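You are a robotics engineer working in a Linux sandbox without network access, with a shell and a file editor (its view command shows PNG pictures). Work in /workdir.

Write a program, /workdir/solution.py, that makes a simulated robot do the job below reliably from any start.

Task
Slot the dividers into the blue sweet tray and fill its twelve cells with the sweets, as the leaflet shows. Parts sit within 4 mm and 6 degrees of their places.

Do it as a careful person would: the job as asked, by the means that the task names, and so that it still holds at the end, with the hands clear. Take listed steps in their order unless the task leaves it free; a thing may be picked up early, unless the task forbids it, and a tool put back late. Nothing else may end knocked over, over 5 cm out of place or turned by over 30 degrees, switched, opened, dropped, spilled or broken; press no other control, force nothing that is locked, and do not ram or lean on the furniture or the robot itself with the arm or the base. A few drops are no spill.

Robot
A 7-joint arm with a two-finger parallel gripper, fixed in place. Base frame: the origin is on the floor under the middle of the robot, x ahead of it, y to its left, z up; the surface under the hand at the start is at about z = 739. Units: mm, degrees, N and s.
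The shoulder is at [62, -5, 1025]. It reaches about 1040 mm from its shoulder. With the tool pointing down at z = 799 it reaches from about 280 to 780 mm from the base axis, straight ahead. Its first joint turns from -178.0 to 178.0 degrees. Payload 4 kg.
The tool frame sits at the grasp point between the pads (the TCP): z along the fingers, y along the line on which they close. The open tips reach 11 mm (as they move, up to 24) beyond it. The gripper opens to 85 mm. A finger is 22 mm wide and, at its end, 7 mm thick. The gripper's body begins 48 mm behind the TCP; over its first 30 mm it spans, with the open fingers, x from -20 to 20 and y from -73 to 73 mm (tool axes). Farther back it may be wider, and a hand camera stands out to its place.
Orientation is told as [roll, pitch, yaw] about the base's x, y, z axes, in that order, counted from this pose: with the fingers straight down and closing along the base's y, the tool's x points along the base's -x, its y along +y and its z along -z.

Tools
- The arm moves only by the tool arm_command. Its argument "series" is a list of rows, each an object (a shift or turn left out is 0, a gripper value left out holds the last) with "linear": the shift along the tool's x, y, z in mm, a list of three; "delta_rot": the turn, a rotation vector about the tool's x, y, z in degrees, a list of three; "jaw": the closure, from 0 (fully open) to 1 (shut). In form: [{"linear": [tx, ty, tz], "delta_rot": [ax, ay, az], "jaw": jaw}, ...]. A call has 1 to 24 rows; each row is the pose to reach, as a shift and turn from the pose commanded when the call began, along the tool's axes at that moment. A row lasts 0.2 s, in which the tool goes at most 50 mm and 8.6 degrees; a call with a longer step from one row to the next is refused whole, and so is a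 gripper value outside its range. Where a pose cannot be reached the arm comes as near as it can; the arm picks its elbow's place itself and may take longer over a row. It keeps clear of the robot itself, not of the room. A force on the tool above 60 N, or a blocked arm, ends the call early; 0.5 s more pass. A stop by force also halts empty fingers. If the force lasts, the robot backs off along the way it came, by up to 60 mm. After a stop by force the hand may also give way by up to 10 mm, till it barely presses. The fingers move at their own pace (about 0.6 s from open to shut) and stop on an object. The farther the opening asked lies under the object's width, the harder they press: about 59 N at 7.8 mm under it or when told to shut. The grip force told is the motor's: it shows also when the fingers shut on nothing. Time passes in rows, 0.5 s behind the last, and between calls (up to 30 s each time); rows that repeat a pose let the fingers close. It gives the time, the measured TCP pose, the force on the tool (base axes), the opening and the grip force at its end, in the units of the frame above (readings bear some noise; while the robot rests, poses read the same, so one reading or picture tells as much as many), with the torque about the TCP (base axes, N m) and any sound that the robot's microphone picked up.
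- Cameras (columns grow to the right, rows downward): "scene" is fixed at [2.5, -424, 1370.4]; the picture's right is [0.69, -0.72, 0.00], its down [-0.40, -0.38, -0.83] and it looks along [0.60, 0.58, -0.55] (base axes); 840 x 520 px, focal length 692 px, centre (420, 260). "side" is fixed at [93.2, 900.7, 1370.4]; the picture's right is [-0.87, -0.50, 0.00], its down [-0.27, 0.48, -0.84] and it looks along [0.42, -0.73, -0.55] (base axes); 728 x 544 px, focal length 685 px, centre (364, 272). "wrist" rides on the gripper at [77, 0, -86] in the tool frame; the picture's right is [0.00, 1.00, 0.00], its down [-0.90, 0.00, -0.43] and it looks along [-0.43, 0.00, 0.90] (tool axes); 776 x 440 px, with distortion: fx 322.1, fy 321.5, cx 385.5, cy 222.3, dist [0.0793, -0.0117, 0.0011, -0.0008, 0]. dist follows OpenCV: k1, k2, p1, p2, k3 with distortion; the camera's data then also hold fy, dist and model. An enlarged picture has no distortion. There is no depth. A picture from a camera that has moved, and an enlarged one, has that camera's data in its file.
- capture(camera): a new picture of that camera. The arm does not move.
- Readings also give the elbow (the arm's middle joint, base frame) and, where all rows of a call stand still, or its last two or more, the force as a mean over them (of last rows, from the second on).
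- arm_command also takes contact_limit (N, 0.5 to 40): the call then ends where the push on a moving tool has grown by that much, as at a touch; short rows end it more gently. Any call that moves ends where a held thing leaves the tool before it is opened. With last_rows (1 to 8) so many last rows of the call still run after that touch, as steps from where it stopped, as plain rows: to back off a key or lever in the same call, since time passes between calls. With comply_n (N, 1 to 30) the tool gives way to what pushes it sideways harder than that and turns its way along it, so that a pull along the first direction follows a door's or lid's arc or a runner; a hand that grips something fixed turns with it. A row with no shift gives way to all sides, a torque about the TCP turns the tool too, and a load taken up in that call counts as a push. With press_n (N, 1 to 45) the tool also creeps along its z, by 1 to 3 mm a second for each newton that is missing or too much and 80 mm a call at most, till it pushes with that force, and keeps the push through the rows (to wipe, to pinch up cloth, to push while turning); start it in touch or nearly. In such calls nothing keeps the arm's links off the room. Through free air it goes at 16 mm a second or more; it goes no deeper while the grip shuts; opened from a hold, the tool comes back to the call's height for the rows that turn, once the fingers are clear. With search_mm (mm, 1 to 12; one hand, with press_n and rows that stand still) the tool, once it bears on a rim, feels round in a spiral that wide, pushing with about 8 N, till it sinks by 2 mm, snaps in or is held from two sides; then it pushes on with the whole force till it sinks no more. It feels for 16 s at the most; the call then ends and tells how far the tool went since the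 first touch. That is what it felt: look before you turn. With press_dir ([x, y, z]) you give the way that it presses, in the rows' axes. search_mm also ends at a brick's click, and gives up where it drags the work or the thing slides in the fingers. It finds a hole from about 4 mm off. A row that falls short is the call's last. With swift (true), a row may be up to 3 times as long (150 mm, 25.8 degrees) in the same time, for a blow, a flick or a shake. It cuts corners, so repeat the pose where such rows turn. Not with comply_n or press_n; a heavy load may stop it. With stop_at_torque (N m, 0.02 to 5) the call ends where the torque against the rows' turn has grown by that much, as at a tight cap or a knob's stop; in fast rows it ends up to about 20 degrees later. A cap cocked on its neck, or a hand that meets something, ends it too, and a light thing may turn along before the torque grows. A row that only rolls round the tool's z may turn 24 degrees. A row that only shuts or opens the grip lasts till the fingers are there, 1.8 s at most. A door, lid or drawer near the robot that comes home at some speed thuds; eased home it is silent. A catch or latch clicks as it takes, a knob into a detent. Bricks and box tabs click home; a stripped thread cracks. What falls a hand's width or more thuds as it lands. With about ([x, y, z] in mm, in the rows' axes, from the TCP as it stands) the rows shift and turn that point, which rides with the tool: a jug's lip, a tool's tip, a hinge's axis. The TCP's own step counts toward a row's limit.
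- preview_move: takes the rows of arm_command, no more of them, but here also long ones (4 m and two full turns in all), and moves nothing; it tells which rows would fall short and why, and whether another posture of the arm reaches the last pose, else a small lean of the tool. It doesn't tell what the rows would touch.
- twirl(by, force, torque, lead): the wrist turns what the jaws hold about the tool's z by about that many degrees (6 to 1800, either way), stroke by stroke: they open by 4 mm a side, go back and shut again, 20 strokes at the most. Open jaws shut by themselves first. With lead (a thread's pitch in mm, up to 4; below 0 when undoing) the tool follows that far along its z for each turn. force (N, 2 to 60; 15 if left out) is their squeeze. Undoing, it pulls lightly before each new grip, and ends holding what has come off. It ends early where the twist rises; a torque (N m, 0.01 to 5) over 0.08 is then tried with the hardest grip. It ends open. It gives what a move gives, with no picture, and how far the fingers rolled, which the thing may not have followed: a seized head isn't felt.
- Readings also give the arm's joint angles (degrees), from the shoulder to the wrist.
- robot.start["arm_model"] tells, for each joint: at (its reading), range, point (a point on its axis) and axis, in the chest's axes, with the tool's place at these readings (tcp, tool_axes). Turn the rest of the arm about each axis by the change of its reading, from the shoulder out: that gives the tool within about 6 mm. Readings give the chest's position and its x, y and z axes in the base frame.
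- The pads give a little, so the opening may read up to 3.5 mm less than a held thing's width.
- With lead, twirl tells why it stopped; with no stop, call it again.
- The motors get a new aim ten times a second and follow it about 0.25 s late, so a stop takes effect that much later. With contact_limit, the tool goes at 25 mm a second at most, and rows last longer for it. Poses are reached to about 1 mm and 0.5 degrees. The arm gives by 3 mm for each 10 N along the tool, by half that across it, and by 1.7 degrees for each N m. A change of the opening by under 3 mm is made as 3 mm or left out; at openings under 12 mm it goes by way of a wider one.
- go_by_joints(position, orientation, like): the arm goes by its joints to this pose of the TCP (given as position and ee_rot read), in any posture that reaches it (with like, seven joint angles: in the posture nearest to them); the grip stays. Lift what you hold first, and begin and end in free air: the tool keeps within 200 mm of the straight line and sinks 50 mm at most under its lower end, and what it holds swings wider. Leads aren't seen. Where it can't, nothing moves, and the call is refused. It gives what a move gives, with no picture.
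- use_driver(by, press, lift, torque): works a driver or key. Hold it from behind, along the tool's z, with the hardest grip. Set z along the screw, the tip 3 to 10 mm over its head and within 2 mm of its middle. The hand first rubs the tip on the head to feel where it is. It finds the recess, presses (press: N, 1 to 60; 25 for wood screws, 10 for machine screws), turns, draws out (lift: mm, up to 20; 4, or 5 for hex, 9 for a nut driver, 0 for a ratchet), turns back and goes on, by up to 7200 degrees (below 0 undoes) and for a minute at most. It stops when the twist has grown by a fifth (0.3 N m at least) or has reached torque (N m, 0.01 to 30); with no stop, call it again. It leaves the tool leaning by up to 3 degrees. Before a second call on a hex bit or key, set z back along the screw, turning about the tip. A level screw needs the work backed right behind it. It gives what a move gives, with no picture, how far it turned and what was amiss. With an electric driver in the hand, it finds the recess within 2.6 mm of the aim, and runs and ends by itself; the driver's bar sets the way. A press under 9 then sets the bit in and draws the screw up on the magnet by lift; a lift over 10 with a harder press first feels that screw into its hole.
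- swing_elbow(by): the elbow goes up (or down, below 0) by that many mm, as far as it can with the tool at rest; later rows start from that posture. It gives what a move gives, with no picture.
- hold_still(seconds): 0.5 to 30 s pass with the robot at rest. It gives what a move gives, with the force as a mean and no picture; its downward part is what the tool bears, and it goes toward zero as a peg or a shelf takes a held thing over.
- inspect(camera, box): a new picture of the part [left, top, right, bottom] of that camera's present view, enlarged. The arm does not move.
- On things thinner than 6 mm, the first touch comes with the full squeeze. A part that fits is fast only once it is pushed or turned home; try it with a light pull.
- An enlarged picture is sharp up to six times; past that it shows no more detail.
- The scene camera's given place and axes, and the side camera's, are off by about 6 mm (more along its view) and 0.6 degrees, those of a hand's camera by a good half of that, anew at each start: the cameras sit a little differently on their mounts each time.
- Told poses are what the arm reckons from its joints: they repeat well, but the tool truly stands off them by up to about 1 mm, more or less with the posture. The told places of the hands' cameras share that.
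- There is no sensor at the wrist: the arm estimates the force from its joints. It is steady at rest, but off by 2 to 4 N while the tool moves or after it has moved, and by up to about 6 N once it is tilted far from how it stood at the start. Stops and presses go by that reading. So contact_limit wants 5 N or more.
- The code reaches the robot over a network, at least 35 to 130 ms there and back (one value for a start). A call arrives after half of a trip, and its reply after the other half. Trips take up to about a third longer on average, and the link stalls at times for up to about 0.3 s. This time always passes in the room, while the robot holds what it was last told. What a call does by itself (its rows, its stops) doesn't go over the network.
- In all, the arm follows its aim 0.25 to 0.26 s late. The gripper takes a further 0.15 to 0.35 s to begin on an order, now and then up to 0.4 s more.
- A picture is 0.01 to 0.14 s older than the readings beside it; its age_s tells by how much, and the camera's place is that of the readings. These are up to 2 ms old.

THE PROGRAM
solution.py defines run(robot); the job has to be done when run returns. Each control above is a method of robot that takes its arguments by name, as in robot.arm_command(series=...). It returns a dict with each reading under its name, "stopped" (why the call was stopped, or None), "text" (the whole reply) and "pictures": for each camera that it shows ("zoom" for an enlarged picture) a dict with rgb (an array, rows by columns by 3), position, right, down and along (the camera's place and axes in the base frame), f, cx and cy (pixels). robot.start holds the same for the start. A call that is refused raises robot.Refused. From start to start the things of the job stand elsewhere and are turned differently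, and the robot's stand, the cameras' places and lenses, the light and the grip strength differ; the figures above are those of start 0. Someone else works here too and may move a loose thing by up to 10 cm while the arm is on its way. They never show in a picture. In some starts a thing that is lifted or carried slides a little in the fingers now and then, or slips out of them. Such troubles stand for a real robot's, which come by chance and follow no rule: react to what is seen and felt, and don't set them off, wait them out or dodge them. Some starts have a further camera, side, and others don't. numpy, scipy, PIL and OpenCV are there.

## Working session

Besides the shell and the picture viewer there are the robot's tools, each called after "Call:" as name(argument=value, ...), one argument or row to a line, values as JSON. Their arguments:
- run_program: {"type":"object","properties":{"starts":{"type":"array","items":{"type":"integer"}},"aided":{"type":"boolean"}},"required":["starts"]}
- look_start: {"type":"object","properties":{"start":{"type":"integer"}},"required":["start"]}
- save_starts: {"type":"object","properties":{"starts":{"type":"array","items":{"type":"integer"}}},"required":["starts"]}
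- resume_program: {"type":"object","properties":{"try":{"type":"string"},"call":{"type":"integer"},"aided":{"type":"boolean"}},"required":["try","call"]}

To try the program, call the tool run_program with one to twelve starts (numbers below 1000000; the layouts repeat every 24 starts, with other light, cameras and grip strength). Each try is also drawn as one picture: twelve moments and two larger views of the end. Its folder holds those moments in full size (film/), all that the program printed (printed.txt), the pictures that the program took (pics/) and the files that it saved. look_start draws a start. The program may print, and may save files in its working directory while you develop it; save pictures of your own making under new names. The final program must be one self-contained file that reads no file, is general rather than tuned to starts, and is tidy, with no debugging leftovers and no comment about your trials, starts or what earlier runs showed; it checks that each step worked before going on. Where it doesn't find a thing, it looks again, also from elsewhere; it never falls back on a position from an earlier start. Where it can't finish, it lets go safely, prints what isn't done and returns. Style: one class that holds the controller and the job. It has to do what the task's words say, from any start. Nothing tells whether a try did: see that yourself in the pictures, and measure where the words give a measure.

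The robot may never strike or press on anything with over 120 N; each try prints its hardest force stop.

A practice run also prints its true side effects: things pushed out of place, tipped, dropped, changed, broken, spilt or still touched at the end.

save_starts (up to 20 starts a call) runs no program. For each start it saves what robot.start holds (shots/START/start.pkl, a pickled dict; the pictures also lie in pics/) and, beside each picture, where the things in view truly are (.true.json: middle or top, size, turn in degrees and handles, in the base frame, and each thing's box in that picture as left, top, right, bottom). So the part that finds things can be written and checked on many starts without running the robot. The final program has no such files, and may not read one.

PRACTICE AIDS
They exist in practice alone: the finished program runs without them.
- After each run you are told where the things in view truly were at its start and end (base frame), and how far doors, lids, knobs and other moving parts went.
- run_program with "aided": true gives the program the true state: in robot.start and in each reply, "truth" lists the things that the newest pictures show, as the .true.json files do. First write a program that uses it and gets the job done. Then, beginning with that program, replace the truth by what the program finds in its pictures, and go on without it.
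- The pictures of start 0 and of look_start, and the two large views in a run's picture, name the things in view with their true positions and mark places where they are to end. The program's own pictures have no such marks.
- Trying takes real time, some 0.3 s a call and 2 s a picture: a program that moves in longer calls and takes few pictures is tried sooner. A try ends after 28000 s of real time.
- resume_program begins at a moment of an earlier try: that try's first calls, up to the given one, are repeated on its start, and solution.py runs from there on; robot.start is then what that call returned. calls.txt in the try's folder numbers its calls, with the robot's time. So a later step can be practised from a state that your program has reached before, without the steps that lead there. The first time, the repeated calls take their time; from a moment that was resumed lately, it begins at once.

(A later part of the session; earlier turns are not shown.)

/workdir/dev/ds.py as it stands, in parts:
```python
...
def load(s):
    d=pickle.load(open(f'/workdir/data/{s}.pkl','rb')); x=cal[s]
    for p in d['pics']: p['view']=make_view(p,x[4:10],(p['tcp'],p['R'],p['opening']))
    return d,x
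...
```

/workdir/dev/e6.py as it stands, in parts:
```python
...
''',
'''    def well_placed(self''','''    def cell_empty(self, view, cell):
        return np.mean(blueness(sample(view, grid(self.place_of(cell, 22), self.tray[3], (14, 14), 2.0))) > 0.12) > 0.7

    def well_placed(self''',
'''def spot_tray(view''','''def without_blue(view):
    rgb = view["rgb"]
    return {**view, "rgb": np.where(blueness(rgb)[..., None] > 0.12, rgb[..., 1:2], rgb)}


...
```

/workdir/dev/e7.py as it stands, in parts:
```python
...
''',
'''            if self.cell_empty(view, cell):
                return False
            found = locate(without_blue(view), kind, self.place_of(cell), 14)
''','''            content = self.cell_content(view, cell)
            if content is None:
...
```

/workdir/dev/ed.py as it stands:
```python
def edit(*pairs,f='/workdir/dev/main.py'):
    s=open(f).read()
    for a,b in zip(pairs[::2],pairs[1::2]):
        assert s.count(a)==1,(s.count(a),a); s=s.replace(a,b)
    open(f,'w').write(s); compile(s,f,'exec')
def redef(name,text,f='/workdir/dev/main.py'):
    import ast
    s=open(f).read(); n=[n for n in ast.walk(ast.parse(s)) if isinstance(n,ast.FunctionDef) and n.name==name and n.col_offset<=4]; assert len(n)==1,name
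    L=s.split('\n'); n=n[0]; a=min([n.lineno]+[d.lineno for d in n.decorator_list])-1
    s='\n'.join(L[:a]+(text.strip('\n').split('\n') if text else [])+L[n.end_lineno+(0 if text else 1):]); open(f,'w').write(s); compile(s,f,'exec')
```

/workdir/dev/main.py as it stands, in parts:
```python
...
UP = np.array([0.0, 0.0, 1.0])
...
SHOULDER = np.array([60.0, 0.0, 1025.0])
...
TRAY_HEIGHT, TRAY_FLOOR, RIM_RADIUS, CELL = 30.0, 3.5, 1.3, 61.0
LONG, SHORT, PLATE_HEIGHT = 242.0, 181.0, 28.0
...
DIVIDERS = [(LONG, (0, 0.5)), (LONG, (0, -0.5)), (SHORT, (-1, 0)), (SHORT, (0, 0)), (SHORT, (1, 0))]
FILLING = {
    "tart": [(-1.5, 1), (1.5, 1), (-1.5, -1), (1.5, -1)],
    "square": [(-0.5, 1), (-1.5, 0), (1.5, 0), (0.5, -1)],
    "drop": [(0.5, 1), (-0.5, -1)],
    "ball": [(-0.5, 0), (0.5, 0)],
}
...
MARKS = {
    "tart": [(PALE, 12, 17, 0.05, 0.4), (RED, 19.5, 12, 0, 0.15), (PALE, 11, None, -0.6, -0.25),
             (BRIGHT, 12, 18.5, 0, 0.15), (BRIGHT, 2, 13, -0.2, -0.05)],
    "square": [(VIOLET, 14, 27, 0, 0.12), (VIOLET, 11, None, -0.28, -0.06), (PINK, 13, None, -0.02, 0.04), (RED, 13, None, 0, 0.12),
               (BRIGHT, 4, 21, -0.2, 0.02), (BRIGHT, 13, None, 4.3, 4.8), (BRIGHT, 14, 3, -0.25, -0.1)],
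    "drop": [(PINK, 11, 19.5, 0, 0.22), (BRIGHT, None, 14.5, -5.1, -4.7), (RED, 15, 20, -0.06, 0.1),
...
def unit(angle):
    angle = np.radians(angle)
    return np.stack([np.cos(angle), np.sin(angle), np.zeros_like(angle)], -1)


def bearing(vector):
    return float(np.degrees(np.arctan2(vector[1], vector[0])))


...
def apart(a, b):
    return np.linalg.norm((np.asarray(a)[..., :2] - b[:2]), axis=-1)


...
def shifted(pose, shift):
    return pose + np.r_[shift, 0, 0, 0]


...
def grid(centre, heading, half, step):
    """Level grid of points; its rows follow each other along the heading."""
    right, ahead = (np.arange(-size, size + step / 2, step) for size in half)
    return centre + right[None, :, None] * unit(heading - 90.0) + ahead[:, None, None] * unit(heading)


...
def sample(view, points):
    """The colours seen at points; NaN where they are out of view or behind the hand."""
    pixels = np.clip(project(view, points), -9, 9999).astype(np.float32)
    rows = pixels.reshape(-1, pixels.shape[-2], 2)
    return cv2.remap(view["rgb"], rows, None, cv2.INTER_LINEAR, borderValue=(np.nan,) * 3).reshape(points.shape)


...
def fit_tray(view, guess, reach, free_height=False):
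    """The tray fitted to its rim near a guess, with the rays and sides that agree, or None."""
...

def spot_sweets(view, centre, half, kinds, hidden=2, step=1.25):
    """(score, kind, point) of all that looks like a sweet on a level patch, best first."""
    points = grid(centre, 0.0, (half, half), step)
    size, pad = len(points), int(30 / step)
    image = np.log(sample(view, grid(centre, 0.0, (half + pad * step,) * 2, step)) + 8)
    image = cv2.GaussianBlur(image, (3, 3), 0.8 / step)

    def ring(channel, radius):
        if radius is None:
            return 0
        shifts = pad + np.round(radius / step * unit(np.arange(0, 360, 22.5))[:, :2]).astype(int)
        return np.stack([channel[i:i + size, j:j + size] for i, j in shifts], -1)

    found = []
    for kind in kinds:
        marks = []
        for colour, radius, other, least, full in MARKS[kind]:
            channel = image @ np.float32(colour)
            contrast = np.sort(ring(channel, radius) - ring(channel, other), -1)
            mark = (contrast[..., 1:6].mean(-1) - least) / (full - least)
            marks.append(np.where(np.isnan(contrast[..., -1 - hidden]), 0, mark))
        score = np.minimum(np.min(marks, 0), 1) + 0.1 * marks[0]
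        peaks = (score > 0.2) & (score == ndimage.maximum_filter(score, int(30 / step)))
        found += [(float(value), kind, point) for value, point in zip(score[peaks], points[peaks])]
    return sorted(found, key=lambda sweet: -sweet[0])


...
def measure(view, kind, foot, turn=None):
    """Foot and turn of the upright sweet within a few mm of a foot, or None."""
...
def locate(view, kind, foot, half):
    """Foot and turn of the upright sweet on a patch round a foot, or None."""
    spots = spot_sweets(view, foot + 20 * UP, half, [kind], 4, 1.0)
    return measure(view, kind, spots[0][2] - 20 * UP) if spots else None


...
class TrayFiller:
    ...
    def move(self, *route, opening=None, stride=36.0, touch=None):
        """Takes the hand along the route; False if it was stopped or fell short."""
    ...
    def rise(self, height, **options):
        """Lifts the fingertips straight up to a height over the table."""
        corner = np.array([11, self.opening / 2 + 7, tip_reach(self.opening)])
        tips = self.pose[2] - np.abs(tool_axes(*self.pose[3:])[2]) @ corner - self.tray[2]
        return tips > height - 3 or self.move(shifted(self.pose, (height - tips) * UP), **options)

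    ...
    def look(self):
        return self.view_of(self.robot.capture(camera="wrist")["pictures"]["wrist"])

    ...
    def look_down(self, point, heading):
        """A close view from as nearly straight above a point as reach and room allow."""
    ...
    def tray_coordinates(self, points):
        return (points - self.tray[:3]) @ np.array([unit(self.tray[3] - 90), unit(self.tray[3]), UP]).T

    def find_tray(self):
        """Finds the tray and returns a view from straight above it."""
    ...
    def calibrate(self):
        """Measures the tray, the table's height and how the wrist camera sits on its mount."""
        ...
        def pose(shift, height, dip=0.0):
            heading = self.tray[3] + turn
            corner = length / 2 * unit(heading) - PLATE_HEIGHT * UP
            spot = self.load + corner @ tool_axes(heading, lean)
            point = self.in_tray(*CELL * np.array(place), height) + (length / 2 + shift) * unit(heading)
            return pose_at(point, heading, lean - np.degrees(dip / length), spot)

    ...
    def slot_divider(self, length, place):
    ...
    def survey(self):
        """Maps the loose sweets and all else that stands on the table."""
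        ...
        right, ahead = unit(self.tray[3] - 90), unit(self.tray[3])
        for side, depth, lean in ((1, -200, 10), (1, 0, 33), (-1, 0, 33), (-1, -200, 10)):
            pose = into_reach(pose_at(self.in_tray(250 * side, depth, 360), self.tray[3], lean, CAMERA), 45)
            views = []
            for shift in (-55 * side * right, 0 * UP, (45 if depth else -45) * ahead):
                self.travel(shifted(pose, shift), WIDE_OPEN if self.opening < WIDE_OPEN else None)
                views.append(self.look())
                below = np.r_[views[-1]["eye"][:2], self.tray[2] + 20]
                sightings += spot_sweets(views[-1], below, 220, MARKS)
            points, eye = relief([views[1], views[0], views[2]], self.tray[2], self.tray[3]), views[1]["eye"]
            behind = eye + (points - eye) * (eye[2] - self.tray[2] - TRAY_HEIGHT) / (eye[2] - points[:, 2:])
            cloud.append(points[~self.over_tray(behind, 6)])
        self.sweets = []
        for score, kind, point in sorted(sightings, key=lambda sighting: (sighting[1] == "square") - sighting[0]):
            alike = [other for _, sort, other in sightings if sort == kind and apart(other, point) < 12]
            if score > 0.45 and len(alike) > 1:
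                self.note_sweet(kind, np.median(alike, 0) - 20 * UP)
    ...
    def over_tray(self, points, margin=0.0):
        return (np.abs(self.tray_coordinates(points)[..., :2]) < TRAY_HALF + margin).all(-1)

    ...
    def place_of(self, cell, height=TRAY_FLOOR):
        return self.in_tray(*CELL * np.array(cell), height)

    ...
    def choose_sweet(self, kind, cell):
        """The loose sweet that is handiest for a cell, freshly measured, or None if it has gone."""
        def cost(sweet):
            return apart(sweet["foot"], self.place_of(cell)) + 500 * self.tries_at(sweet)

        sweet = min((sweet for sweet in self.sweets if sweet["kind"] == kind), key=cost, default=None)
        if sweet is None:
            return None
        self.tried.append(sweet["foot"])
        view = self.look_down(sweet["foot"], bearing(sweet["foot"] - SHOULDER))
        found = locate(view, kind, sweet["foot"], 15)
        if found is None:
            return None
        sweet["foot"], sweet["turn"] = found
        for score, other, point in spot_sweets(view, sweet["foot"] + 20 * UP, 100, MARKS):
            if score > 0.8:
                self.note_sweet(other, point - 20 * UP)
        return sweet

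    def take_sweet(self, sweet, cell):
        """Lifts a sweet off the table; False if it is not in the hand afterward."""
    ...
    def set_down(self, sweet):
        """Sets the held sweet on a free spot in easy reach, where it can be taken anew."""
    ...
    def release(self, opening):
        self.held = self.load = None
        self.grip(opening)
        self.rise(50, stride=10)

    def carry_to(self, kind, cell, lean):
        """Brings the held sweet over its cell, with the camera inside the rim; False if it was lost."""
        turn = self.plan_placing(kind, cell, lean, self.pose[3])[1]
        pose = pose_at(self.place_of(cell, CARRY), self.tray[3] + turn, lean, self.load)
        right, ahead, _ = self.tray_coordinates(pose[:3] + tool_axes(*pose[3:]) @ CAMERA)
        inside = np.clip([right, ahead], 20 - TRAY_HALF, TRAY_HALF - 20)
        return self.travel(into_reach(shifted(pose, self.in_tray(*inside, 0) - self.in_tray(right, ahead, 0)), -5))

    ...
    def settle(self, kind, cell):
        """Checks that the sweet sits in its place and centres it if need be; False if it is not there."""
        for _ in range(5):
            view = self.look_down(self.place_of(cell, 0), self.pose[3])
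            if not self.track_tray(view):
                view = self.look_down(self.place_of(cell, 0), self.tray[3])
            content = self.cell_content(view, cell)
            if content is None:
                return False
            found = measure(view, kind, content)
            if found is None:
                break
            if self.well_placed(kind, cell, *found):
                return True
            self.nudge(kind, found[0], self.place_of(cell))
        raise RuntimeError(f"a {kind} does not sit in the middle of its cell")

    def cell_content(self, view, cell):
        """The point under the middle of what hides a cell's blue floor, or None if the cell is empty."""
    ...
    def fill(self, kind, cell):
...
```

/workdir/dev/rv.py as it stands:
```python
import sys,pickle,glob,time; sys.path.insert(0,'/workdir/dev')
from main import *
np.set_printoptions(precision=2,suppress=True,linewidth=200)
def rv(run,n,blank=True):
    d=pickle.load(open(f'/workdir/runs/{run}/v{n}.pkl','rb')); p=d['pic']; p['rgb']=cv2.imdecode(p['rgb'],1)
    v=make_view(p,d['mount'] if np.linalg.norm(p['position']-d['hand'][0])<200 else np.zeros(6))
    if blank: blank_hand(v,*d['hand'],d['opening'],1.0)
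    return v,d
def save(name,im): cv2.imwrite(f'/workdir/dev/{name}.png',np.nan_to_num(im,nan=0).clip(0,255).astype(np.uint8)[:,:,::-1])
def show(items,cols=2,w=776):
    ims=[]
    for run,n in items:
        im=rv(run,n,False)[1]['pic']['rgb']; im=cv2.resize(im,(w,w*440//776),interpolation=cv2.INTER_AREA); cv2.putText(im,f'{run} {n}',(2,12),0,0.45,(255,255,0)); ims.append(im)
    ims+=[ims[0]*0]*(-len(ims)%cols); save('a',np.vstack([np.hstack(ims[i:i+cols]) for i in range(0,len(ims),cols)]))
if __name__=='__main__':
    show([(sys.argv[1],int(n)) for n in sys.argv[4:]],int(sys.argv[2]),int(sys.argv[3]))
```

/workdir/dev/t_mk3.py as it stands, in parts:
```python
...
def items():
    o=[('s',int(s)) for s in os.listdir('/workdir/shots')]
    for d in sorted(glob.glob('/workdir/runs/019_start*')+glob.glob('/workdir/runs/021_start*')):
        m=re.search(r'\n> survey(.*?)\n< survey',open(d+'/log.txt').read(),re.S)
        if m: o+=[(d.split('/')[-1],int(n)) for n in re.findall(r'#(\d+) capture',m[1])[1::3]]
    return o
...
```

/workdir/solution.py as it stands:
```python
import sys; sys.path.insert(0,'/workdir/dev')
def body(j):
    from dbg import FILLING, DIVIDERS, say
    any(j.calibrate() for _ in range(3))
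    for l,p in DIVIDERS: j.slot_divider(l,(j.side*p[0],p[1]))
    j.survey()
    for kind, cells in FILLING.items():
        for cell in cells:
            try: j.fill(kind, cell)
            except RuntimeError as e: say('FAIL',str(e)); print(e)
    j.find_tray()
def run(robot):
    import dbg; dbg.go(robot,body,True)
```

```bash
cd /workdir/dev; python - <<'E'
import json,glob
t=[ (f.split('/')[3],x['name'],x.get('tilt')) for f in glob.glob('/workdir/shots/*/pics/*.true.json')+glob.glob('/workdir/shots/*/*.true.json') for x in (lambda d:d if isinstance(d,list) else d.get('things',[]))(json.load(open(f))) if any(k in x['name'] for k in('tart','square','drop','ball'))]
print(len(t),[x for x in t if x[2]][:5])
E
cat > t_cell2.py <<'E'
from rv import *
import re, main
from multiprocessing import Pool
ALL=[(k,c) for k in FILLING for c in FILLING[k]]
main.MARKS['square']=main.MARKS['square'][1:]
def rough(j,view,cell):
    floor = grid(j.place_of(cell), j.tray[3], (25, 25), 1.0)
    mouth = j.tray_coordinates(floor + (view["eye"] - floor) * PLATE_HEIGHT / (view["eye"] - floor)[..., 2:])
    in_sight = (np.abs(mouth[..., :2] - CELL * np.array(cell)) < 25).all(-1)
    im=np.log(sample(view,floor)+25)
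    g=ndimage.gaussian_gradient_magnitude(im[...,0],1.0,truncate=2)[in_sight]
    return np.nanpercentile(g,[80,90,95])
def one(d):
    cur=None; o=[]; done=set(); bad=False
    for l in open(d+'/log.txt'):
        m=re.search(r'> settle (\w+) \((\S+) (\S+)\)',l)
        if m: cur=(m[1],float(m[2]),float(m[3]))
        if '< put_sweet' in l: put='True' in l
        if '< settle True' in l: done.add(cur[1:])
        if ('FAIL' in l or '< settle' in l) and cur and put: done.add(cur[1:])
        if '< settle' in l or 'FAIL' in l: cur=None
        m=re.search(r'#(\d+) capture',l)
        if m and cur:
            v,dd=rv(d.split('/')[-1],int(m[1])); j=TrayFiller.__new__(TrayFiller); j.tray=dd['tray']
            f=fit_tray(v,j.tray,8)
            if f: j.tray=np.r_[f[0][:2],j.tray[2],f[0][3]]
            for k,c in ALL:
                if apart(j.place_of(c),v['eye'])<75:
                    P=sample(v,grid(j.place_of(c,TRAY_FLOOR+21),j.tray[3],(30,30),1.0))
                    if np.isnan(P[...,0]).mean()>0.05: continue
                    S=spot_sweets(v,j.place_of(c,TRAY_FLOOR+20),12,MARKS,4,1.0)
                    o.append(dict(run=d.split('/')[-1],n=int(m[1]),kind=k,cell=c,own=c==cur[1:],full=c in done or (c==cur[1:] and put),P=P,tray=j.tray,g=rough(j,v,c),s={q:max([s[0] for s in S if s[1]==q],default=0) for q in MARKS}))
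    return o
if __name__=='__main__':
    R=sum(Pool(2).map(one,[r for a in sys.argv[1:] for r in sorted(glob.glob(f'/workdir/runs/{a}_start*'))]),[])
    pickle.dump(R,open('/workdir/data/cells.pkl','wb')); print(len(R))
    E=[r for r in R if not r['full']]
    print('empty',len(E),np.percentile([r['g'] for r in E],[50,99,100],axis=0).T.round(3).tolist(),{q:round(max(r['s'][q] for r in E),2) for q in MARKS})
    for k in MARKS:
        F=[r for r in R if r['full'] and r['kind']==k]
        print(k,len(F),np.percentile([r['g'] for r in F],[0,1,50],axis=0).T.round(3).tolist(),'own',np.percentile([r['s'][k] for r in F if r['own']],[0,2,50]),'all',np.percentile([r['s'][k] for r in F],[0,2,50]),{q:round(max(r['s'][q] for r in F),2) for q in MARKS if q!=k})
    A=sorted(E,key=lambda r:-r['g'][1])[:16]; F=[r for r in R if r['full']]; B=sorted(F,key=lambda r:r['g'][1])[:16]; C=sorted(F,key=lambda r:r['s'][r['kind']])[:16]
    save('a',cv2.resize(np.vstack([np.hstack([r['P'] for r in X]) for X in (A,B,C)]),None,fx=1.2,fy=1.2))
E
python t_cell2.py 019 021 033
```

```text
3720 []
1108
empty 345 [[0.018, 0.046, 0.051], [0.029, 0.08, 0.088], [0.043, 0.102, 0.118]] {'tart': 0, 'square': 0.29, 'drop': 0, 'ball': 0}
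tart 323 [[0.081, 0.083, 0.114], [0.134, 0.141, 0.215], [0.18, 0.192, 0.295]] own [0.71 0.87 1.13] all [0.71 0.91 1.13] {'square': 0.93, 'drop': 0, 'ball': 0}
square 261 [[0.072, 0.075, 0.127], [0.122, 0.135, 0.242], [0.164, 0.197, 0.337]] own [1.06 1.07 1.18] all [0.59 1.06 1.18] {'tart': 0, 'drop': 0, 'ball': 0}
drop 100 [[0.095, 0.097, 0.119], [0.135, 0.136, 0.169], [0.163, 0.171, 0.226]] own [1.11 1.12 1.16] all [1.11 1.12 1.16] {'tart': 0, 'square': 0, 'ball': 0.67}
ball 79 [[0.109, 0.112, 0.202], [0.254, 0.258, 0.318], [0.362, 0.366, 0.433]] own [1.19 1.19 1.23] all [1.19 1.19 1.22] {'tart': 0, 'square': 0, 'drop': 0.82}
```

View /workdir/dev/a.png

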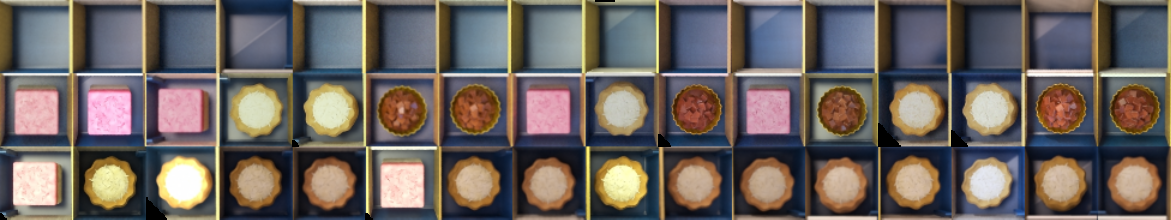

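```bash
cd /workdir/dev; cp main.py main_v4.py; cat ed.py | head -30; python - <<'E'
from ed import *
edit('''def spot_sweets(view, centre, half, kinds, hidden=2, step=1.25):''','''def spot_sweets(view, centre, half, kinds=MARKS, hidden=2, step=1.25):''',
'''        for colour, radius, other, least, full in MARKS[kind]:''','''        for colour, radius, other, least, full in kinds[kind]:''',
'''spot_sweets(views[-1], below, 220, MARKS)''','''spot_sweets(views[-1], below, 220)''',
'''20 * UP, 100, MARKS)''','''20 * UP, 100)''')
redef('locate','''def locate(view, kind, foot, on_table=True):
    """Foot and turn of the upright sweet within 15 mm of a foot, or None."""
    marks = MARKS[kind][1:] if kind == "square" and not on_table else MARKS[kind]
    spots = spot_sweets(view, foot + 20 * UP, 15, {kind: marks}, 4, 1.0)
    return measure(view, kind, spots[0][2] - 20 * UP) if spots else None
''')
edit('locate(view, kind, sweet["foot"], 15)','locate(view, kind, sweet["foot"])')
redef('cell_content','''    def cell_empty(self, view, cell):
        """Whether all that shows of a cell's floor is smooth."""
        floor = grid(self.place_of(cell), self.tray[3], (24, 24), 1.0)
        mouth = self.tray_coordinates(floor + (view["eye"] - floor) * PLATE_HEIGHT / (view["eye"] - floor)[..., 2:])
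        in_sight = (np.abs(mouth[..., :2] - CELL * np.array(cell)) < 23).all(-1)
        slope = ndimage.gaussian_gradient_magnitude(np.log(sample(view, floor)[..., 0] + 25), 1.0, truncate=2)
        return np.mean(slope[in_sight] > 0.08) < 0.09
''')
edit('''            content = self.cell_content(view, cell)
            if content is None:
                return False
            found = measure(view, kind, content)
''','''            if self.cell_empty(view, cell):
                return False
            found = locate(view, kind, self.place_of(cell), False)
''')
s=open('t_cell2.py').read().replace('(25, 25)','(24, 24)').replace('< 25)','< 23)').replace('return np.nanpercentile(g,[80,90,95])','return [np.mean(g>t) for t in (0.06,0.08,0.1)]'); open('t_cell2.py','w').write(s)
E
python t_cell2.py 019 021 033 | cut -c1-110
cat > sdrop.py <<'E'
import sys; sys.path.insert(0,'/workdir/dev')
import numpy as np
def rig(j,rng):
    from dbg import say
    st={'d':None}; real=j.robot.r.arm_command
    class R:
        def __getattr__(s,n): return getattr(base,n)
        def arm_command(s,series,**k):
            if st['d'] is not None and j.held:
                ds=[np.linalg.norm((j.aim[1]@r.get('linear',[0,0,0]))[:2]) for r in series]
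                if ds[-1]>25:
                    i=min(int(np.searchsorted(ds,st['d'])),len(series)-2); st['d']=None
                    rows=[dict(r) for r in series[:i+3]]
                    for r in rows[i:]: r['jaw']=1-(j.opening+10)/85
                    say('DROP',ds[i],'of',ds[-1]); real(series=rows); r=real(series=[{'jaw':1-j.opening/85}]); r['stopped']='the held thing left the tool'; return r
            return real(series=series,**k)
    base=j.robot.r; j.robot.r=R(); return st
def body(j):
    from dbg import FILLING, DIVIDERS, say, apart, UP, bearing, SHOULDER, unit, shifted
    any(j.calibrate() for _ in range(3))
    for l,p in DIVIDERS: j.slot_divider(l,(j.side*p[0],p[1]))
    j.survey(); rng=np.random.default_rng(); st=rig(j,rng)
    for kind, cells in FILLING.items():
        for cell in cells:
          try:
            s=j.choose_sweet(kind,cell)
            if not s: j.survey(); continue
            if not j.take_sweet(s,cell): j.release(j.opening+12); continue
            st['d']=rng.uniform(5,130); j.carry_to(kind,cell,j.pose[4])
            if j.held: st['d']=None; j.set_down(s); continue
            p=np.r_[j.pose[:2],j.tray[2]]; j.rise(70); j.look_down(p,bearing(p-SHOULDER)); j.move(shifted(j.pose,45*unit(j.pose[3]+90))); j.look()
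            T=[t for t in j.robot.T if kind in t['name'] and all(apart(t['centre'],o['foot'])>12 for o in j.sweets if o is not s) and all(apart(t['centre'],j.place_of(c))>12 or t['foot_top_z'][0]>j.tray[2]+10 for c in cells if c not in j.empty_cells[kind])]
            t=min(T,key=lambda t:apart(t['centre'],p),default=None)
            if t is None or apart(t['centre'],p)>110: say('LAND',kind,'unlisted'); j.survey(); j.fill(kind,cell); continue
            c=np.array(t['centre']); say('LAND',kind,'tray' if j.over_tray(c) else 'table',j.tray_coordinates(c),'foot',t['foot_top_z'][0]-j.tray[2],'tilt',t['tilt'],'dist',apart(c,p))
            if t['tilt']<8 and t['foot_top_z'][0]<j.tray[2]+7 and not j.over_tray(c):
                s['foot']=np.r_[c[:2],j.tray[2]]; j.fill(kind,cell)
            else:
                j.sweets=[o for o in j.sweets if o is not s]; j.clutter=np.vstack([j.clutter,c+10*UP+22*unit(np.arange(0,360,20.))])
          except RuntimeError as e: say('FAIL',str(e)); print(e); j.release(j.opening+12)
    j.find_tray()
def run(robot):
    import dbg; dbg.go(robot,body,True)
E
cp sdrop.py ../solution.py
```

```text
def edit(*pairs,f='/workdir/dev/main.py'):
    s=open(f).read()
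    for a,b in zip(pairs[::2],pairs[1::2]):
        assert s.count(a)==1,(s.count(a),a); s=s.replace(a,b)
    open(f,'w').write(s); compile(s,f,'exec')
def redef(name,text,f='/workdir/dev/main.py'):
    import ast
    s=open(f).read(); n=[n for n in ast.walk(ast.parse(s)) if isinstance(n,ast.FunctionDef) and n.name==name and n.col_offset<=4]; assert len(n)==1,name
    L=s.split('\n'); n=n[0]; a=min([n.lineno]+[d.lineno for d in n.decorator_list])-1
    s='\n'.join(L[:a]+(text.strip('\n').split('\n') if text else [])+L[n.end_lineno+(0 if text else 1):]); open(f,'w').write(s); compile(s,f,'exec')
1108
empty 345 [[0.0, 0.111, 0.136], [0.0, 0.065, 0.089], [0.0, 0.019, 0.041]] {'tart': 0, 'square': 0.29, 'drop': 
tart 323 [[0.201, 0.215, 0.266], [0.162, 0.181, 0.227], [0.134, 0.145, 0.194]] own [0.71 0.87 1.13] all [0.71 
square 261 [[0.212, 0.243, 0.304], [0.184, 0.199, 0.269], [0.14, 0.153, 0.239]] own [1.06 1.07 1.18] all [0.59
drop 100 [[0.404, 0.423, 0.496], [0.269, 0.275, 0.368], [0.184, 0.186, 0.271]] own [1.11 1.12 1.16] all [1.11 
ball 79 [[0.352, 0.353, 0.477], [0.282, 0.289, 0.41], [0.231, 0.242, 0.367]] own [1.19 1.19 1.23] all [1.19 1.
```

Call:
run_program(
  starts=[212,213,214,215,216,217,218,219],
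  aided=true,
)

```text
start 212: the program ran to its end; ended at 637 s after 457 calls; force stops 0; side effects: none; picture: runs/034_start212/film.png
truly, at the start (base frame, mm): blue sweet tray middle [738.0, 155.0, 754.0], turned -102.0 degrees; long divider middle [563.0, 169.0, 758.0], turned -104.0 degrees; long divider middle [591.0, 161.0, 758.0], turned -104.0 degrees; short divider middle [479.0, 190.0, 758.0], turned -104.0 degrees; short divider middle [507.0, 183.0, 758.0], turned -104.0 degrees; short divider middle [535.0, 176.0, 758.0], turned -104.0 degrees; coconut tart middle [939.0, 294.0, 750.0], turned -44.0 degrees; coconut drop middle [625.0, 334.0, 753.0], turned -176.0 degrees; pink coconut square middle [533.0, 362.0, 752.0], turned 66.0 degrees; coconut tart middle [716.0, 373.0, 750.0], turned 169.0 degrees; pink coconut square middle [565.0, 463.0, 752.0], turned -32.0 degrees; tamarind ball middle [872.0, 347.0, 754.0], turned -39.0 degrees; tamarind ball middle [655.0, -3.0, 754.0], turned -172.0 degrees; pink coconut square middle [502.0, -42.0, 752.0], turned 43.0 degrees; coconut tart middle [767.0, -60.0, 750.0], turned -8.0 degrees; pink coconut square middle [700.0, -153.0, 752.0], turned -20.0 degrees
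truly, at the end (base frame, mm): blue sweet tray middle [743.0, 156.0, 754.0], turned -102.0 degrees; long divider middle [713.0, 161.0, 757.0], turned -102.0 degrees; long divider middle [773.0, 150.0, 757.0], turned -102.0 degrees; short divider middle [729.0, 96.0, 757.0], turned 170.0 degrees; short divider middle [742.0, 155.0, 757.0], turned 170.0 degrees; short divider middle [755.0, 216.0, 757.0], turned 170.0 degrees; coconut tart middle [822.0, 233.0, 754.0], turned 8.0 degrees; coconut drop middle [625.0, 334.0, 753.0], turned -176.0 degrees; pink coconut square middle [533.0, 362.0, 752.0], turned 66.0 degrees; coconut tart middle [700.0, 249.0, 754.0], turned 171.0 degrees; pink coconut square middle [565.0, 463.0, 752.0], turned -32.0 degrees; tamarind ball middle [872.0, 347.0, 754.0], turned -39.0 degrees; tamarind ball middle [655.0, -3.0, 754.0], turned -172.0 degrees; pink coconut square middle [502.0, -42.0, 752.0], turned 43.0 degrees; coconut tart middle [790.0, 43.0, 761.0], turned 112.0 degrees; pink coconut square middle [700.0, -153.0, 752.0], turned -20.0 degrees
a tart could not be put in its cell

           ~~~~~~~~~~~~^^
Refused: -0.14117647058823524 is not a number from 0 to 1

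real 544 cpu 96

start 213: the program ran to its end; ended at 386 s after 245 calls; force stops 0; side effects: none; picture: runs/034_start213/film.png
truly, at the start (base frame, mm): blue sweet tray middle [614.0, 164.0, 760.0], turned -90.0 degrees; long divider middle [446.0, 133.0, 764.0], turned -83.0 degrees; long divider middle [474.0, 136.0, 764.0], turned -83.0 degrees; short divider middle [359.0, 122.0, 764.0], turned -83.0 degrees; short divider middle [388.0, 125.0, 764.0], turned -83.0 degrees; short divider middle [417.0, 129.0, 764.0], turned -83.0 degrees; coconut tart middle [381.0, 411.0, 756.0], turned -155.0 degrees; coconut drop middle [519.0, 408.0, 759.0], turned 108.0 degrees; pink coconut square middle [466.0, 324.0, 759.0], turned 57.0 degrees; coconut tart middle [774.0, 389.0, 756.0], turned -95.0 degrees; pink coconut square middle [389.0, 341.0, 759.0], turned 111.0 degrees; tamarind ball middle [670.0, 429.0, 760.0], turned -36.0 degrees; tamarind ball middle [423.0, -124.0, 760.0], turned 22.0 degrees; pink coconut square middle [404.0, -45.0, 759.0], turned -89.0 degrees; coconut tart middle [331.0, -130.0, 756.0], turned 44.0 degrees; pink coconut square middle [658.0, -96.0, 759.0], turned 118.0 degrees
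truly, at the end (base frame, mm): blue sweet tray middle [616.0, 164.0, 760.0], turned -89.0 degrees; long divider middle [585.0, 165.0, 763.0], turned -89.0 degrees; long divider middle [646.0, 165.0, 763.0], turned -89.0 degrees; short divider middle [616.0, 104.0, 763.0], turned -180.0 degrees; short divider middle [615.0, 165.0, 763.0], turned -179.0 degrees; short divider middle [615.0, 226.0, 763.0], turned -179.0 degrees; coconut tart middle [381.0, 411.0, 756.0], turned -155.0 degrees; coconut drop middle [519.0, 408.0, 759.0], turned 108.0 degrees; pink coconut square middle [466.0, 324.0, 759.0], turned 57.0 degrees; coconut tart middle [676.0, 257.0, 760.0], turned -67.0 degrees; pink coconut square middle [389.0, 341.0, 759.0], turned 111.0 degrees; tamarind ball middle [670.0, 429.0, 760.0], turned -36.0 degrees; tamarind ball middle [423.0, -124.0, 760.0], turned 22.0 degrees; pink coconut square middle [404.0, -45.0, 759.0], turned -89.0 degrees; coconut tart middle [667.0, -15.0, 756.0], turned 77.0 degrees; pink coconut square middle [658.0, -96.0, 759.0], turned 118.0 degrees
a tart does not sit in the middle of its cell

           ~~~~~~~~~~~~^^
Refused: -0.14117647058823524 is not a number from 0 to 1

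real 313 cpu 25

start 214: the program ran to its end; ended at 879 s after 619 calls; force stops 0; side effects: none; picture: runs/034_start214/film.png
truly, at the start (base frame, mm): blue sweet tray middle [602.0, 311.0, 758.0], turned -43.0 degrees; long divider middle [451.0, 223.0, 762.0], turned -34.0 degrees; long divider middle [468.0, 247.0, 762.0], turned -34.0 degrees; short divider middle [403.0, 151.0, 762.0], turned -34.0 degrees; short divider middle [419.0, 175.0, 762.0], turned -34.0 degrees; short divider middle [435.0, 199.0, 762.0], turned -34.0 degrees; coconut tart middle [261.0, 290.0, 754.0], turned 125.0 degrees; coconut drop middle [303.0, 349.0, 757.0], turned -125.0 degrees; pink coconut square middle [549.0, 610.0, 756.0], turned 154.0 degrees; coconut tart middle [400.0, 515.0, 754.0], turned -117.0 degrees; pink coconut square middle [482.0, 544.0, 756.0], turned -88.0 degrees; tamarind ball middle [430.0, 436.0, 758.0], turned -149.0 degrees; tamarind ball middle [747.0, 100.0, 758.0], turned -41.0 degrees; pink coconut square middle [822.0, 213.0, 756.0], turned -93.0 degrees; coconut tart middle [656.0, 10.0, 754.0], turned 48.0 degrees; pink coconut square middle [659.0, 129.0, 756.0], turned 25.0 degrees
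truly, at the end (base frame, mm): blue sweet tray middle [604.0, 307.0, 758.0], turned -43.0 degrees; long divider middle [584.0, 284.0, 761.0], turned -43.0 degrees; long divider middle [625.0, 328.0, 761.0], turned -42.0 degrees; short divider middle [559.0, 348.0, 761.0], turned 47.0 degrees; short divider middle [604.0, 306.0, 761.0], turned 47.0 degrees; short divider middle [649.0, 265.0, 761.0], turned 47.0 degrees; coconut tart middle [495.0, 323.0, 758.0], turned 161.0 degrees; coconut drop middle [668.0, 331.0, 761.0], turned 178.0 degrees; pink coconut square middle [528.0, 363.0, 760.0], turned 135.0 degrees; coconut tart middle [495.0, 489.0, 764.0], turned 69.0 degrees; pink coconut square middle [545.0, 456.0, 760.0], turned -127.0 degrees; tamarind ball middle [477.0, 426.0, 758.0], turned -121.0 degrees; tamarind ball middle [627.0, 285.0, 762.0], turned -51.0 degrees; pink coconut square middle [586.0, 241.0, 760.0], turned 48.0 degrees; coconut tart middle [713.0, 291.0, 758.0], turned 50.0 degrees; pink coconut square middle [677.0, 139.0, 760.0], turned 45.0 degrees
real 697 cpu 78

start 215: the program ran to its end; ended at 974 s after 692 calls; force stops 0; side effects: none; picture: runs/034_start215/film.png
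truly, at the start (base frame, mm): blue sweet tray middle [686.0, 30.0, 751.0], turned -103.0 degrees; long divider middle [520.0, 61.0, 755.0], turned -101.0 degrees; long divider middle [549.0, 55.0, 755.0], turned -101.0 degrees; short divider middle [435.0, 77.0, 755.0], turned -101.0 degrees; short divider middle [463.0, 71.0, 755.0], turned -101.0 degrees; short divider middle [492.0, 66.0, 755.0], turned -101.0 degrees; coconut tart middle [623.0, 339.0, 747.0], turned -25.0 degrees; coconut drop middle [719.0, 209.0, 750.0], turned 90.0 degrees; pink coconut square middle [712.0, 292.0, 750.0], turned -164.0 degrees; coconut tart middle [556.0, 246.0, 747.0], turned -87.0 degrees; pink coconut square middle [918.0, 281.0, 750.0], turned 25.0 degrees; tamarind ball middle [638.0, 222.0, 751.0], turned 25.0 degrees; tamarind ball middle [660.0, -278.0, 751.0], turned -81.0 degrees; pink coconut square middle [689.0, -179.0, 750.0], turned -158.0 degrees; coconut tart middle [420.0, -95.0, 747.0], turned -2.0 degrees; pink coconut square middle [378.0, -183.0, 750.0], turned 23.0 degrees
truly, at the end (base frame, mm): blue sweet tray middle [689.0, 31.0, 751.0], turned -103.0 degrees; long divider middle [659.0, 39.0, 754.0], turned -103.0 degrees; long divider middle [719.0, 25.0, 754.0], turned -103.0 degrees; short divider middle [676.0, -28.0, 754.0], turned 167.0 degrees; short divider middle [689.0, 32.0, 754.0], turned 167.0 degrees; short divider middle [703.0, 91.0, 754.0], turned 167.0 degrees; coconut tart middle [769.0, 107.0, 751.0], turned -22.0 degrees; coconut drop middle [700.0, 179.0, 785.0], turned 79.0 degrees; pink coconut square middle [710.0, 183.0, 753.0], turned 169.0 degrees; coconut tart middle [650.0, 134.0, 751.0], turned -33.0 degrees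; pink coconut square middle [623.0, 15.0, 754.0], turned 77.0 degrees; tamarind ball middle [697.0, 61.0, 755.0], turned 84.0 degrees; tamarind ball middle [660.0, -278.0, 751.0], turned -81.0 degrees; pink coconut square middle [732.0, -61.0, 776.0], turned 163.0 degrees; coconut tart middle [609.0, -44.0, 751.0], turned -5.0 degrees; pink coconut square middle [669.0, -59.0, 754.0], turned 77.0 degrees
real 746 cpu 76

start 216: the program ran to its end; ended at 563 s after 395 calls; force stops 0; side effects: none; picture: runs/034_start216/film.png
truly, at the start (base frame, mm): blue sweet tray middle [654.0, 212.0, 754.0], turned -83.0 degrees; long divider middle [479.0, 218.0, 758.0], turned -93.0 degrees; long divider middle [508.0, 216.0, 758.0], turned -93.0 degrees; short divider middle [392.0, 223.0, 758.0], turned -93.0 degrees; short divider middle [421.0, 222.0, 758.0], turned -93.0 degrees; short divider middle [450.0, 220.0, 758.0], turned -93.0 degrees; coconut tart middle [432.0, 479.0, 750.0], turned -123.0 degrees; coconut drop middle [719.0, 446.0, 753.0], turned -111.0 degrees; pink coconut square middle [506.0, 498.0, 753.0], turned 100.0 degrees; coconut tart middle [412.0, 382.0, 750.0], turned 124.0 degrees; pink coconut square middle [541.0, 410.0, 753.0], turned 34.0 degrees; tamarind ball middle [643.0, 407.0, 754.0], turned -31.0 degrees; tamarind ball middle [784.0, -73.0, 754.0], turned 123.0 degrees; pink coconut square middle [405.0, 69.0, 753.0], turned 32.0 degrees; coconut tart middle [403.0, -67.0, 750.0], turned 72.0 degrees; pink coconut square middle [523.0, -81.0, 753.0], turned -7.0 degrees
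truly, at the end (base frame, mm): blue sweet tray middle [655.0, 213.0, 754.0], turned -83.0 degrees; long divider middle [625.0, 210.0, 757.0], turned -83.0 degrees; long divider middle [685.0, 217.0, 757.0], turned -83.0 degrees; short divider middle [662.0, 153.0, 757.0], turned -173.0 degrees; short divider middle [655.0, 214.0, 757.0], turned -173.0 degrees; short divider middle [648.0, 274.0, 757.0], turned -173.0 degrees; coconut tart middle [583.0, 296.0, 754.0], turned -93.0 degrees; coconut drop middle [719.0, 446.0, 753.0], turned -111.0 degrees; pink coconut square middle [559.0, 423.0, 753.0], turned 40.0 degrees; coconut tart middle [704.0, 311.0, 754.0], turned 156.0 degrees; pink coconut square middle [652.0, 301.0, 761.0], turned 172.0 degrees; tamarind ball middle [643.0, 407.0, 754.0], turned -31.0 degrees; tamarind ball middle [784.0, -73.0, 754.0], turned 123.0 degrees; pink coconut square middle [504.0, 377.0, 753.0], turned 40.0 degrees; coconut tart middle [449.0, 82.0, 750.0], turned 95.0 degrees; pink coconut square middle [523.0, -81.0, 753.0], turned -7.0 degrees
a square does not sit in the middle of its cell

           ~~~~~~~~~~~~^^
Refused: -0.14117647058823524 is not a number from 0 to 1

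real 449 cpu 39

start 217: the program ran to its end; ended at 546 s after 372 calls; force stops 0; side effects: none; picture: runs/034_start217/film.png
truly, at the start (base frame, mm): blue sweet tray middle [708.0, 205.0, 751.0], turned -95.0 degrees; long divider middle [550.0, 219.0, 755.0], turned -100.0 degrees; long divider middle [579.0, 214.0, 755.0], turned -100.0 degrees; short divider middle [464.0, 233.0, 755.0], turned -100.0 degrees; short divider middle [493.0, 228.0, 755.0], turned -100.0 degrees; short divider middle [521.0, 223.0, 755.0], turned -100.0 degrees; coconut tart middle [488.0, 443.0, 747.0], turned -32.0 degrees; coconut drop middle [749.0, 394.0, 750.0], turned 152.0 degrees; pink coconut square middle [617.0, 393.0, 749.0], turned 111.0 degrees; coconut tart middle [787.0, 484.0, 747.0], turned -139.0 degrees; pink coconut square middle [541.0, 516.0, 749.0], turned -114.0 degrees; tamarind ball middle [619.0, 488.0, 751.0], turned -167.0 degrees; tamarind ball middle [612.0, 33.0, 751.0], turned 62.0 degrees; pink coconut square middle [699.0, 8.0, 749.0], turned -70.0 degrees; coconut tart middle [502.0, -56.0, 747.0], turned 1.0 degrees; pink coconut square middle [782.0, -66.0, 749.0], turned 144.0 degrees
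truly, at the end (base frame, mm): blue sweet tray middle [711.0, 207.0, 751.0], turned -95.0 degrees; long divider middle [681.0, 209.0, 754.0], turned -95.0 degrees; long divider middle [741.0, 204.0, 754.0], turned -95.0 degrees; short divider middle [705.0, 146.0, 754.0], turned 175.0 degrees; short divider middle [711.0, 207.0, 754.0], turned 175.0 degrees; short divider middle [716.0, 268.0, 754.0], turned 175.0 degrees; coconut tart middle [659.0, 303.0, 751.0], turned -24.0 degrees; coconut drop middle [740.0, 397.0, 750.0], turned 151.0 degrees; pink coconut square middle [727.0, 298.0, 757.0], turned 82.0 degrees; coconut tart middle [786.0, 347.0, 757.0], turned 135.0 degrees; pink coconut square middle [620.0, 406.0, 749.0], turned -123.0 degrees; tamarind ball middle [619.0, 488.0, 751.0], turned -167.0 degrees; tamarind ball middle [616.0, 31.0, 751.0], turned 63.0 degrees; pink coconut square middle [702.0, 6.0, 749.0], turned -89.0 degrees; coconut tart middle [642.0, 121.0, 751.0], turned 58.0 degrees; pink coconut square middle [573.0, 340.0, 749.0], turned -147.0 degrees
a square does not sit in the middle of its cell

           ~~~~~~~~~~~~^^
Refused: -0.14117647058823524 is not a number from 0 to 1

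real 427 cpu 29

start 218: the program ran to its end; ended at 469 s after 320 calls; force stops 0; side effects: sweet8 broken; picture: runs/034_start218/film.png
truly, at the start (base frame, mm): blue sweet tray middle [730.0, 40.0, 757.0], turned -94.0 degrees; long divider middle [556.0, 74.0, 761.0], turned -93.0 degrees; long divider middle [585.0, 72.0, 761.0], turned -93.0 degrees; short divider middle [469.0, 79.0, 761.0], turned -93.0 degrees; short divider middle [498.0, 77.0, 761.0], turned -93.0 degrees; short divider middle [527.0, 76.0, 761.0], turned -93.0 degrees; coconut tart middle [670.0, 232.0, 753.0], turned 164.0 degrees; coconut drop middle [479.0, 246.0, 756.0], turned 102.0 degrees; pink coconut square middle [514.0, 318.0, 756.0], turned 160.0 degrees; coconut tart middle [861.0, 282.0, 753.0], turned -60.0 degrees; pink coconut square middle [775.0, 220.0, 756.0], turned 30.0 degrees; tamarind ball middle [599.0, 276.0, 757.0], turned 14.0 degrees; tamarind ball middle [456.0, -241.0, 757.0], turned 10.0 degrees; pink coconut square middle [596.0, -133.0, 756.0], turned -144.0 degrees; coconut tart middle [763.0, -219.0, 753.0], turned 0.0 degrees; pink coconut square middle [680.0, -195.0, 756.0], turned -130.0 degrees
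truly, at the end (base frame, mm): blue sweet tray middle [733.0, 41.0, 757.0], turned -94.0 degrees; long divider middle [703.0, 43.0, 760.0], turned -93.0 degrees; long divider middle [763.0, 39.0, 760.0], turned -94.0 degrees; short divider middle [730.0, -20.0, 760.0], turned 176.0 degrees; short divider middle [733.0, 41.0, 760.0], turned 176.0 degrees; short divider middle [737.0, 101.0, 760.0], turned 176.0 degrees; coconut tart middle [678.0, 120.0, 767.0], turned 179.0 degrees; coconut drop middle [479.0, 246.0, 756.0], turned 102.0 degrees; pink coconut square middle [518.0, 317.0, 756.0], turned -146.0 degrees; coconut tart middle [854.0, 249.0, 762.0], turned -86.0 degrees; pink coconut square middle [739.0, 123.0, 764.0], turned 153.0 degrees; tamarind ball middle [599.0, 276.0, 757.0], turned 14.0 degrees; tamarind ball middle [456.0, -241.0, 757.0], turned 10.0 degrees; pink coconut square middle [734.0, 241.0, 756.0], turned -71.0 degrees; coconut tart middle [764.0, -219.0, 753.0], turned 0.0 degrees; pink coconut square middle [680.0, -195.0, 756.0], turned -130.0 degrees
a square does not sit in the middle of its cell

           ~~~~~~~~~~~~^^
Refused: -0.14117647058823524 is not a number from 0 to 1

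real 373 cpu 29

start 219: the program ran to its end; ended at 355 s after 225 calls; force stops 0; side effects: none; picture: runs/034_start219/film.png
truly, at the start (base frame, mm): blue sweet tray middle [720.0, 56.0, 764.0], turned -103.0 degrees; long divider middle [561.0, 98.0, 768.0], turned -98.0 degrees; long divider middle [590.0, 94.0, 768.0], turned -98.0 degrees; short divider middle [475.0, 110.0, 768.0], turned -98.0 degrees; short divider middle [504.0, 106.0, 768.0], turned -98.0 degrees; short divider middle [532.0, 102.0, 768.0], turned -98.0 degrees; coconut tart middle [637.0, 249.0, 760.0], turned -9.0 degrees; coconut drop middle [893.0, 319.0, 763.0], turned -33.0 degrees; pink coconut square middle [511.0, 232.0, 762.0], turned -11.0 degrees; coconut tart middle [546.0, 328.0, 760.0], turned 169.0 degrees; pink coconut square middle [552.0, 393.0, 762.0], turned -3.0 degrees; tamarind ball middle [750.0, 306.0, 764.0], turned 163.0 degrees; tamarind ball middle [784.0, -138.0, 764.0], turned 104.0 degrees; pink coconut square middle [676.0, -255.0, 762.0], turned 128.0 degrees; coconut tart middle [529.0, -109.0, 760.0], turned 90.0 degrees; pink coconut square middle [516.0, -217.0, 762.0], turned -70.0 degrees
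truly, at the end (base frame, mm): blue sweet tray middle [718.0, 57.0, 764.0], turned -103.0 degrees; long divider middle [689.0, 64.0, 767.0], turned -103.0 degrees; long divider middle [748.0, 51.0, 767.0], turned -103.0 degrees; short divider middle [704.0, -2.0, 767.0], turned 167.0 degrees; short divider middle [718.0, 57.0, 767.0], turned 167.0 degrees; short divider middle [731.0, 117.0, 767.0], turned 167.0 degrees; coconut tart middle [647.0, 242.0, 760.0], turned -15.0 degrees; coconut drop middle [893.0, 319.0, 763.0], turned -33.0 degrees; pink coconut square middle [511.0, 232.0, 762.0], turned -11.0 degrees; coconut tart middle [546.0, 328.0, 760.0], turned 169.0 degrees; pink coconut square middle [552.0, 393.0, 762.0], turned -3.0 degrees; tamarind ball middle [750.0, 306.0, 764.0], turned 163.0 degrees; tamarind ball middle [784.0, -138.0, 764.0], turned 104.0 degrees; pink coconut square middle [676.0, -255.0, 762.0], turned 128.0 degrees; coconut tart middle [703.0, -144.0, 760.0], turned 122.0 degrees; pink coconut square middle [516.0, -217.0, 762.0], turned -70.0 degrees
a tart does not sit in the middle of its cell

           ~~~~~~~~~~~~^^
Refused: -0.14117647058823524 is not a number from 0 to 1

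real 283 cpu 24
```

```bash
cd /workdir; grep -h LAND runs/034*/log.txt | wc -l; for f in runs/034*/log.txt; do awk -v f=$(echo $f | cut -c15-17) '/DROP/{d=$2} /capture/{c=$1} /LAND/{print f, NR, c, "d="d, $0}' $f; done | grep -v "table.*tilt 0 " | sed 's/  */ /g; s/LAND //'; python dev/ev.py 034 | sed 's/ T(\(-\?[0-2]\.[0-9]*\),\(-\?[0-2]\.[0-9]*\)\( y-\?[0-3][.0-9]*\)\?)/ ok/g; s/|[12][48] p[-0-9.]* //g; s/take_p //; s/ LEFT\[\]@[0-9]*//g'
```

```text
46
212 383 #194 d=118.1 tart tray [100.5 68.8 23. ] foot -1.05 tilt 145 dist 38.1
212 447 #230 d=93.0 tart unlisted
212 708 #452 d=93.0 if t is None or apart(t['centre'],p)>110: say('LAND',kind,'unlisted'); j.survey(); j.fill(kind,cell); continue
213 383 #195 d=88.5 tart unlisted
213 459 #242 d=88.5 if t is None or apart(t['centre'],p)>110: say('LAND',kind,'unlisted'); j.survey(); j.fill(kind,cell); continue
214 406 #222 d=112.9 tart table [-171.9 30.7 21.5] foot -8.45 tilt 83 dist 42.7
214 437 #240 d=119.6 tart unlisted
214 648 #363 d=90.3 square table [-140.8 67.7 17.5] foot 0.547 tilt 90 dist 35.1
214 756 #416 d=43.2 square table [170.3 -76.9 17.5] foot 0.547 tilt 90 dist 84.5
214 890 #484 d=47.3 drop unlisted
215 538 #302 d=94.2 tart unlisted
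215 640 #364 d=133.9 tart unlisted
215 823 #463 d=119.7 square tray [86.3 40.4 44.8] foot 26.8 tilt 13 dist 48.8
215 854 #480 d=106.6 square table [-152.7 -13.5 17.8] foot 0.801 tilt 90 dist 41.1
215 1048 #573 d=40.2 drop unlisted
216 379 #191 d=22.7 tart unlisted
216 560 #291 d=114.3 tart table [ 106.4 -220.2 11.6] foot 0.639 tilt 180 dist 67.6
216 591 #308 d=137.8 square tray [-87.4 6.9 22.6] foot 4.64 tilt 90 dist 37.3
217 304 #156 d=107.3 tart table [-146.8 62. 21. ] foot -11.0 tilt 83 dist 19.7
217 335 #174 d=113.1 tart unlisted
217 600 #314 d=128.9 square tray [-91.8 9.7 21. ] foot 4.02 tilt 90 dist 45.7
218 301 #153 d=21.6 tart table [-213.9 109.3 18.9] foot -13.1 tilt 84 dist 38.7
218 355 #184 d=124.0 tart tray [-74.4 -58.5 23.9] foot -4.05 tilt 83 dist 13.6
218 386 #202 d=44.0 tart unlisted
218 487 #263 d=42.5 square tray [-81. 2.4 20.9] foot 2.95 tilt 90 dist 21.3
219 337 #175 d=95.5 tart unlisted
219 413 #222 d=95.5 if t is None or apart(t['centre'],p)>110: say('LAND',kind,'unlisted'); j.survey(); j.fill(kind,cell); continue
start212 survey D44 |ta LEFT[take_swe]@318 ok D118 D119 set_do D93 survey |ta gone@476 survey gone@505 survey gone@533 survey gone@561 survey gone@591 survey gone@620 survey gone@648 survey gone@676 survey FAIL@705  a tart could not be put in its cell@715
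start213 survey D68 |ta ok D88 survey |ta STOP[put_swee]@442 notput@443 set_do FAIL@456  a tart does not sit in the middle of its cell@472
start214 |18 LEFT[insert_d]@217 notin@219 rackF survey pl@272(2.34,t90) edges lay_on STOP[lay_on_t]@283 pl@301(2.45,t90) faces p0.20 survey D112 D119 survey |ta ok D72 |ta ok gone@591 survey D90 D47 |sq ok D43 D95 |sq set_do ok D47 survey |dr ok gone@964 survey D113 take_p set_do D45 |ba ok
start215 |18 LEFT[take_div]@172 rackF survey pl@232(2.39,t90) edges lay_on pl@267(2.57,t90) faces p0.56 survey D65 |ta STOP[take_swe]@428 nottaken@429 survey ok D94 survey |ta T D133 survey |ta ok D48 |ta ok D119 D106 D45 |sq ok D93 |sq ok D40 survey |dr T D41 D61 |ba ok nottaken@1241
start216 survey D110 |ta ok D22 survey |ta T D71 |ta ok D114 D137 D72 |sq set_do gone@653 survey STOP[put_swee]@712 notput@713 set_do FAIL@725  a square does not sit in the middle of its cel@741
start217 survey D107 D113 survey |ta T D117 |ta LEFT[take_swe]@455 ok D135 |ta ok D128 D135 |sq set_do STOP[put_swee]@688 notput@689 set_do FAIL@701  a square does not sit in the middle of its cel@717
start218 survey D21 LEFT[take_swe]@315 LEFT[take_swe]@316 nottaken@322 D124 D44 survey |ta T D42 D22 |sq set_do STOP[put_swee]@575 notput@576 set_do FAIL@589  a square does not sit in the middle of its cel@605
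start219 survey D23 set_do D95 survey |ta STOP[put_swee]@396 notput@397 set_do FAIL@410  a tart does not sit in the middle of its cell@426
```

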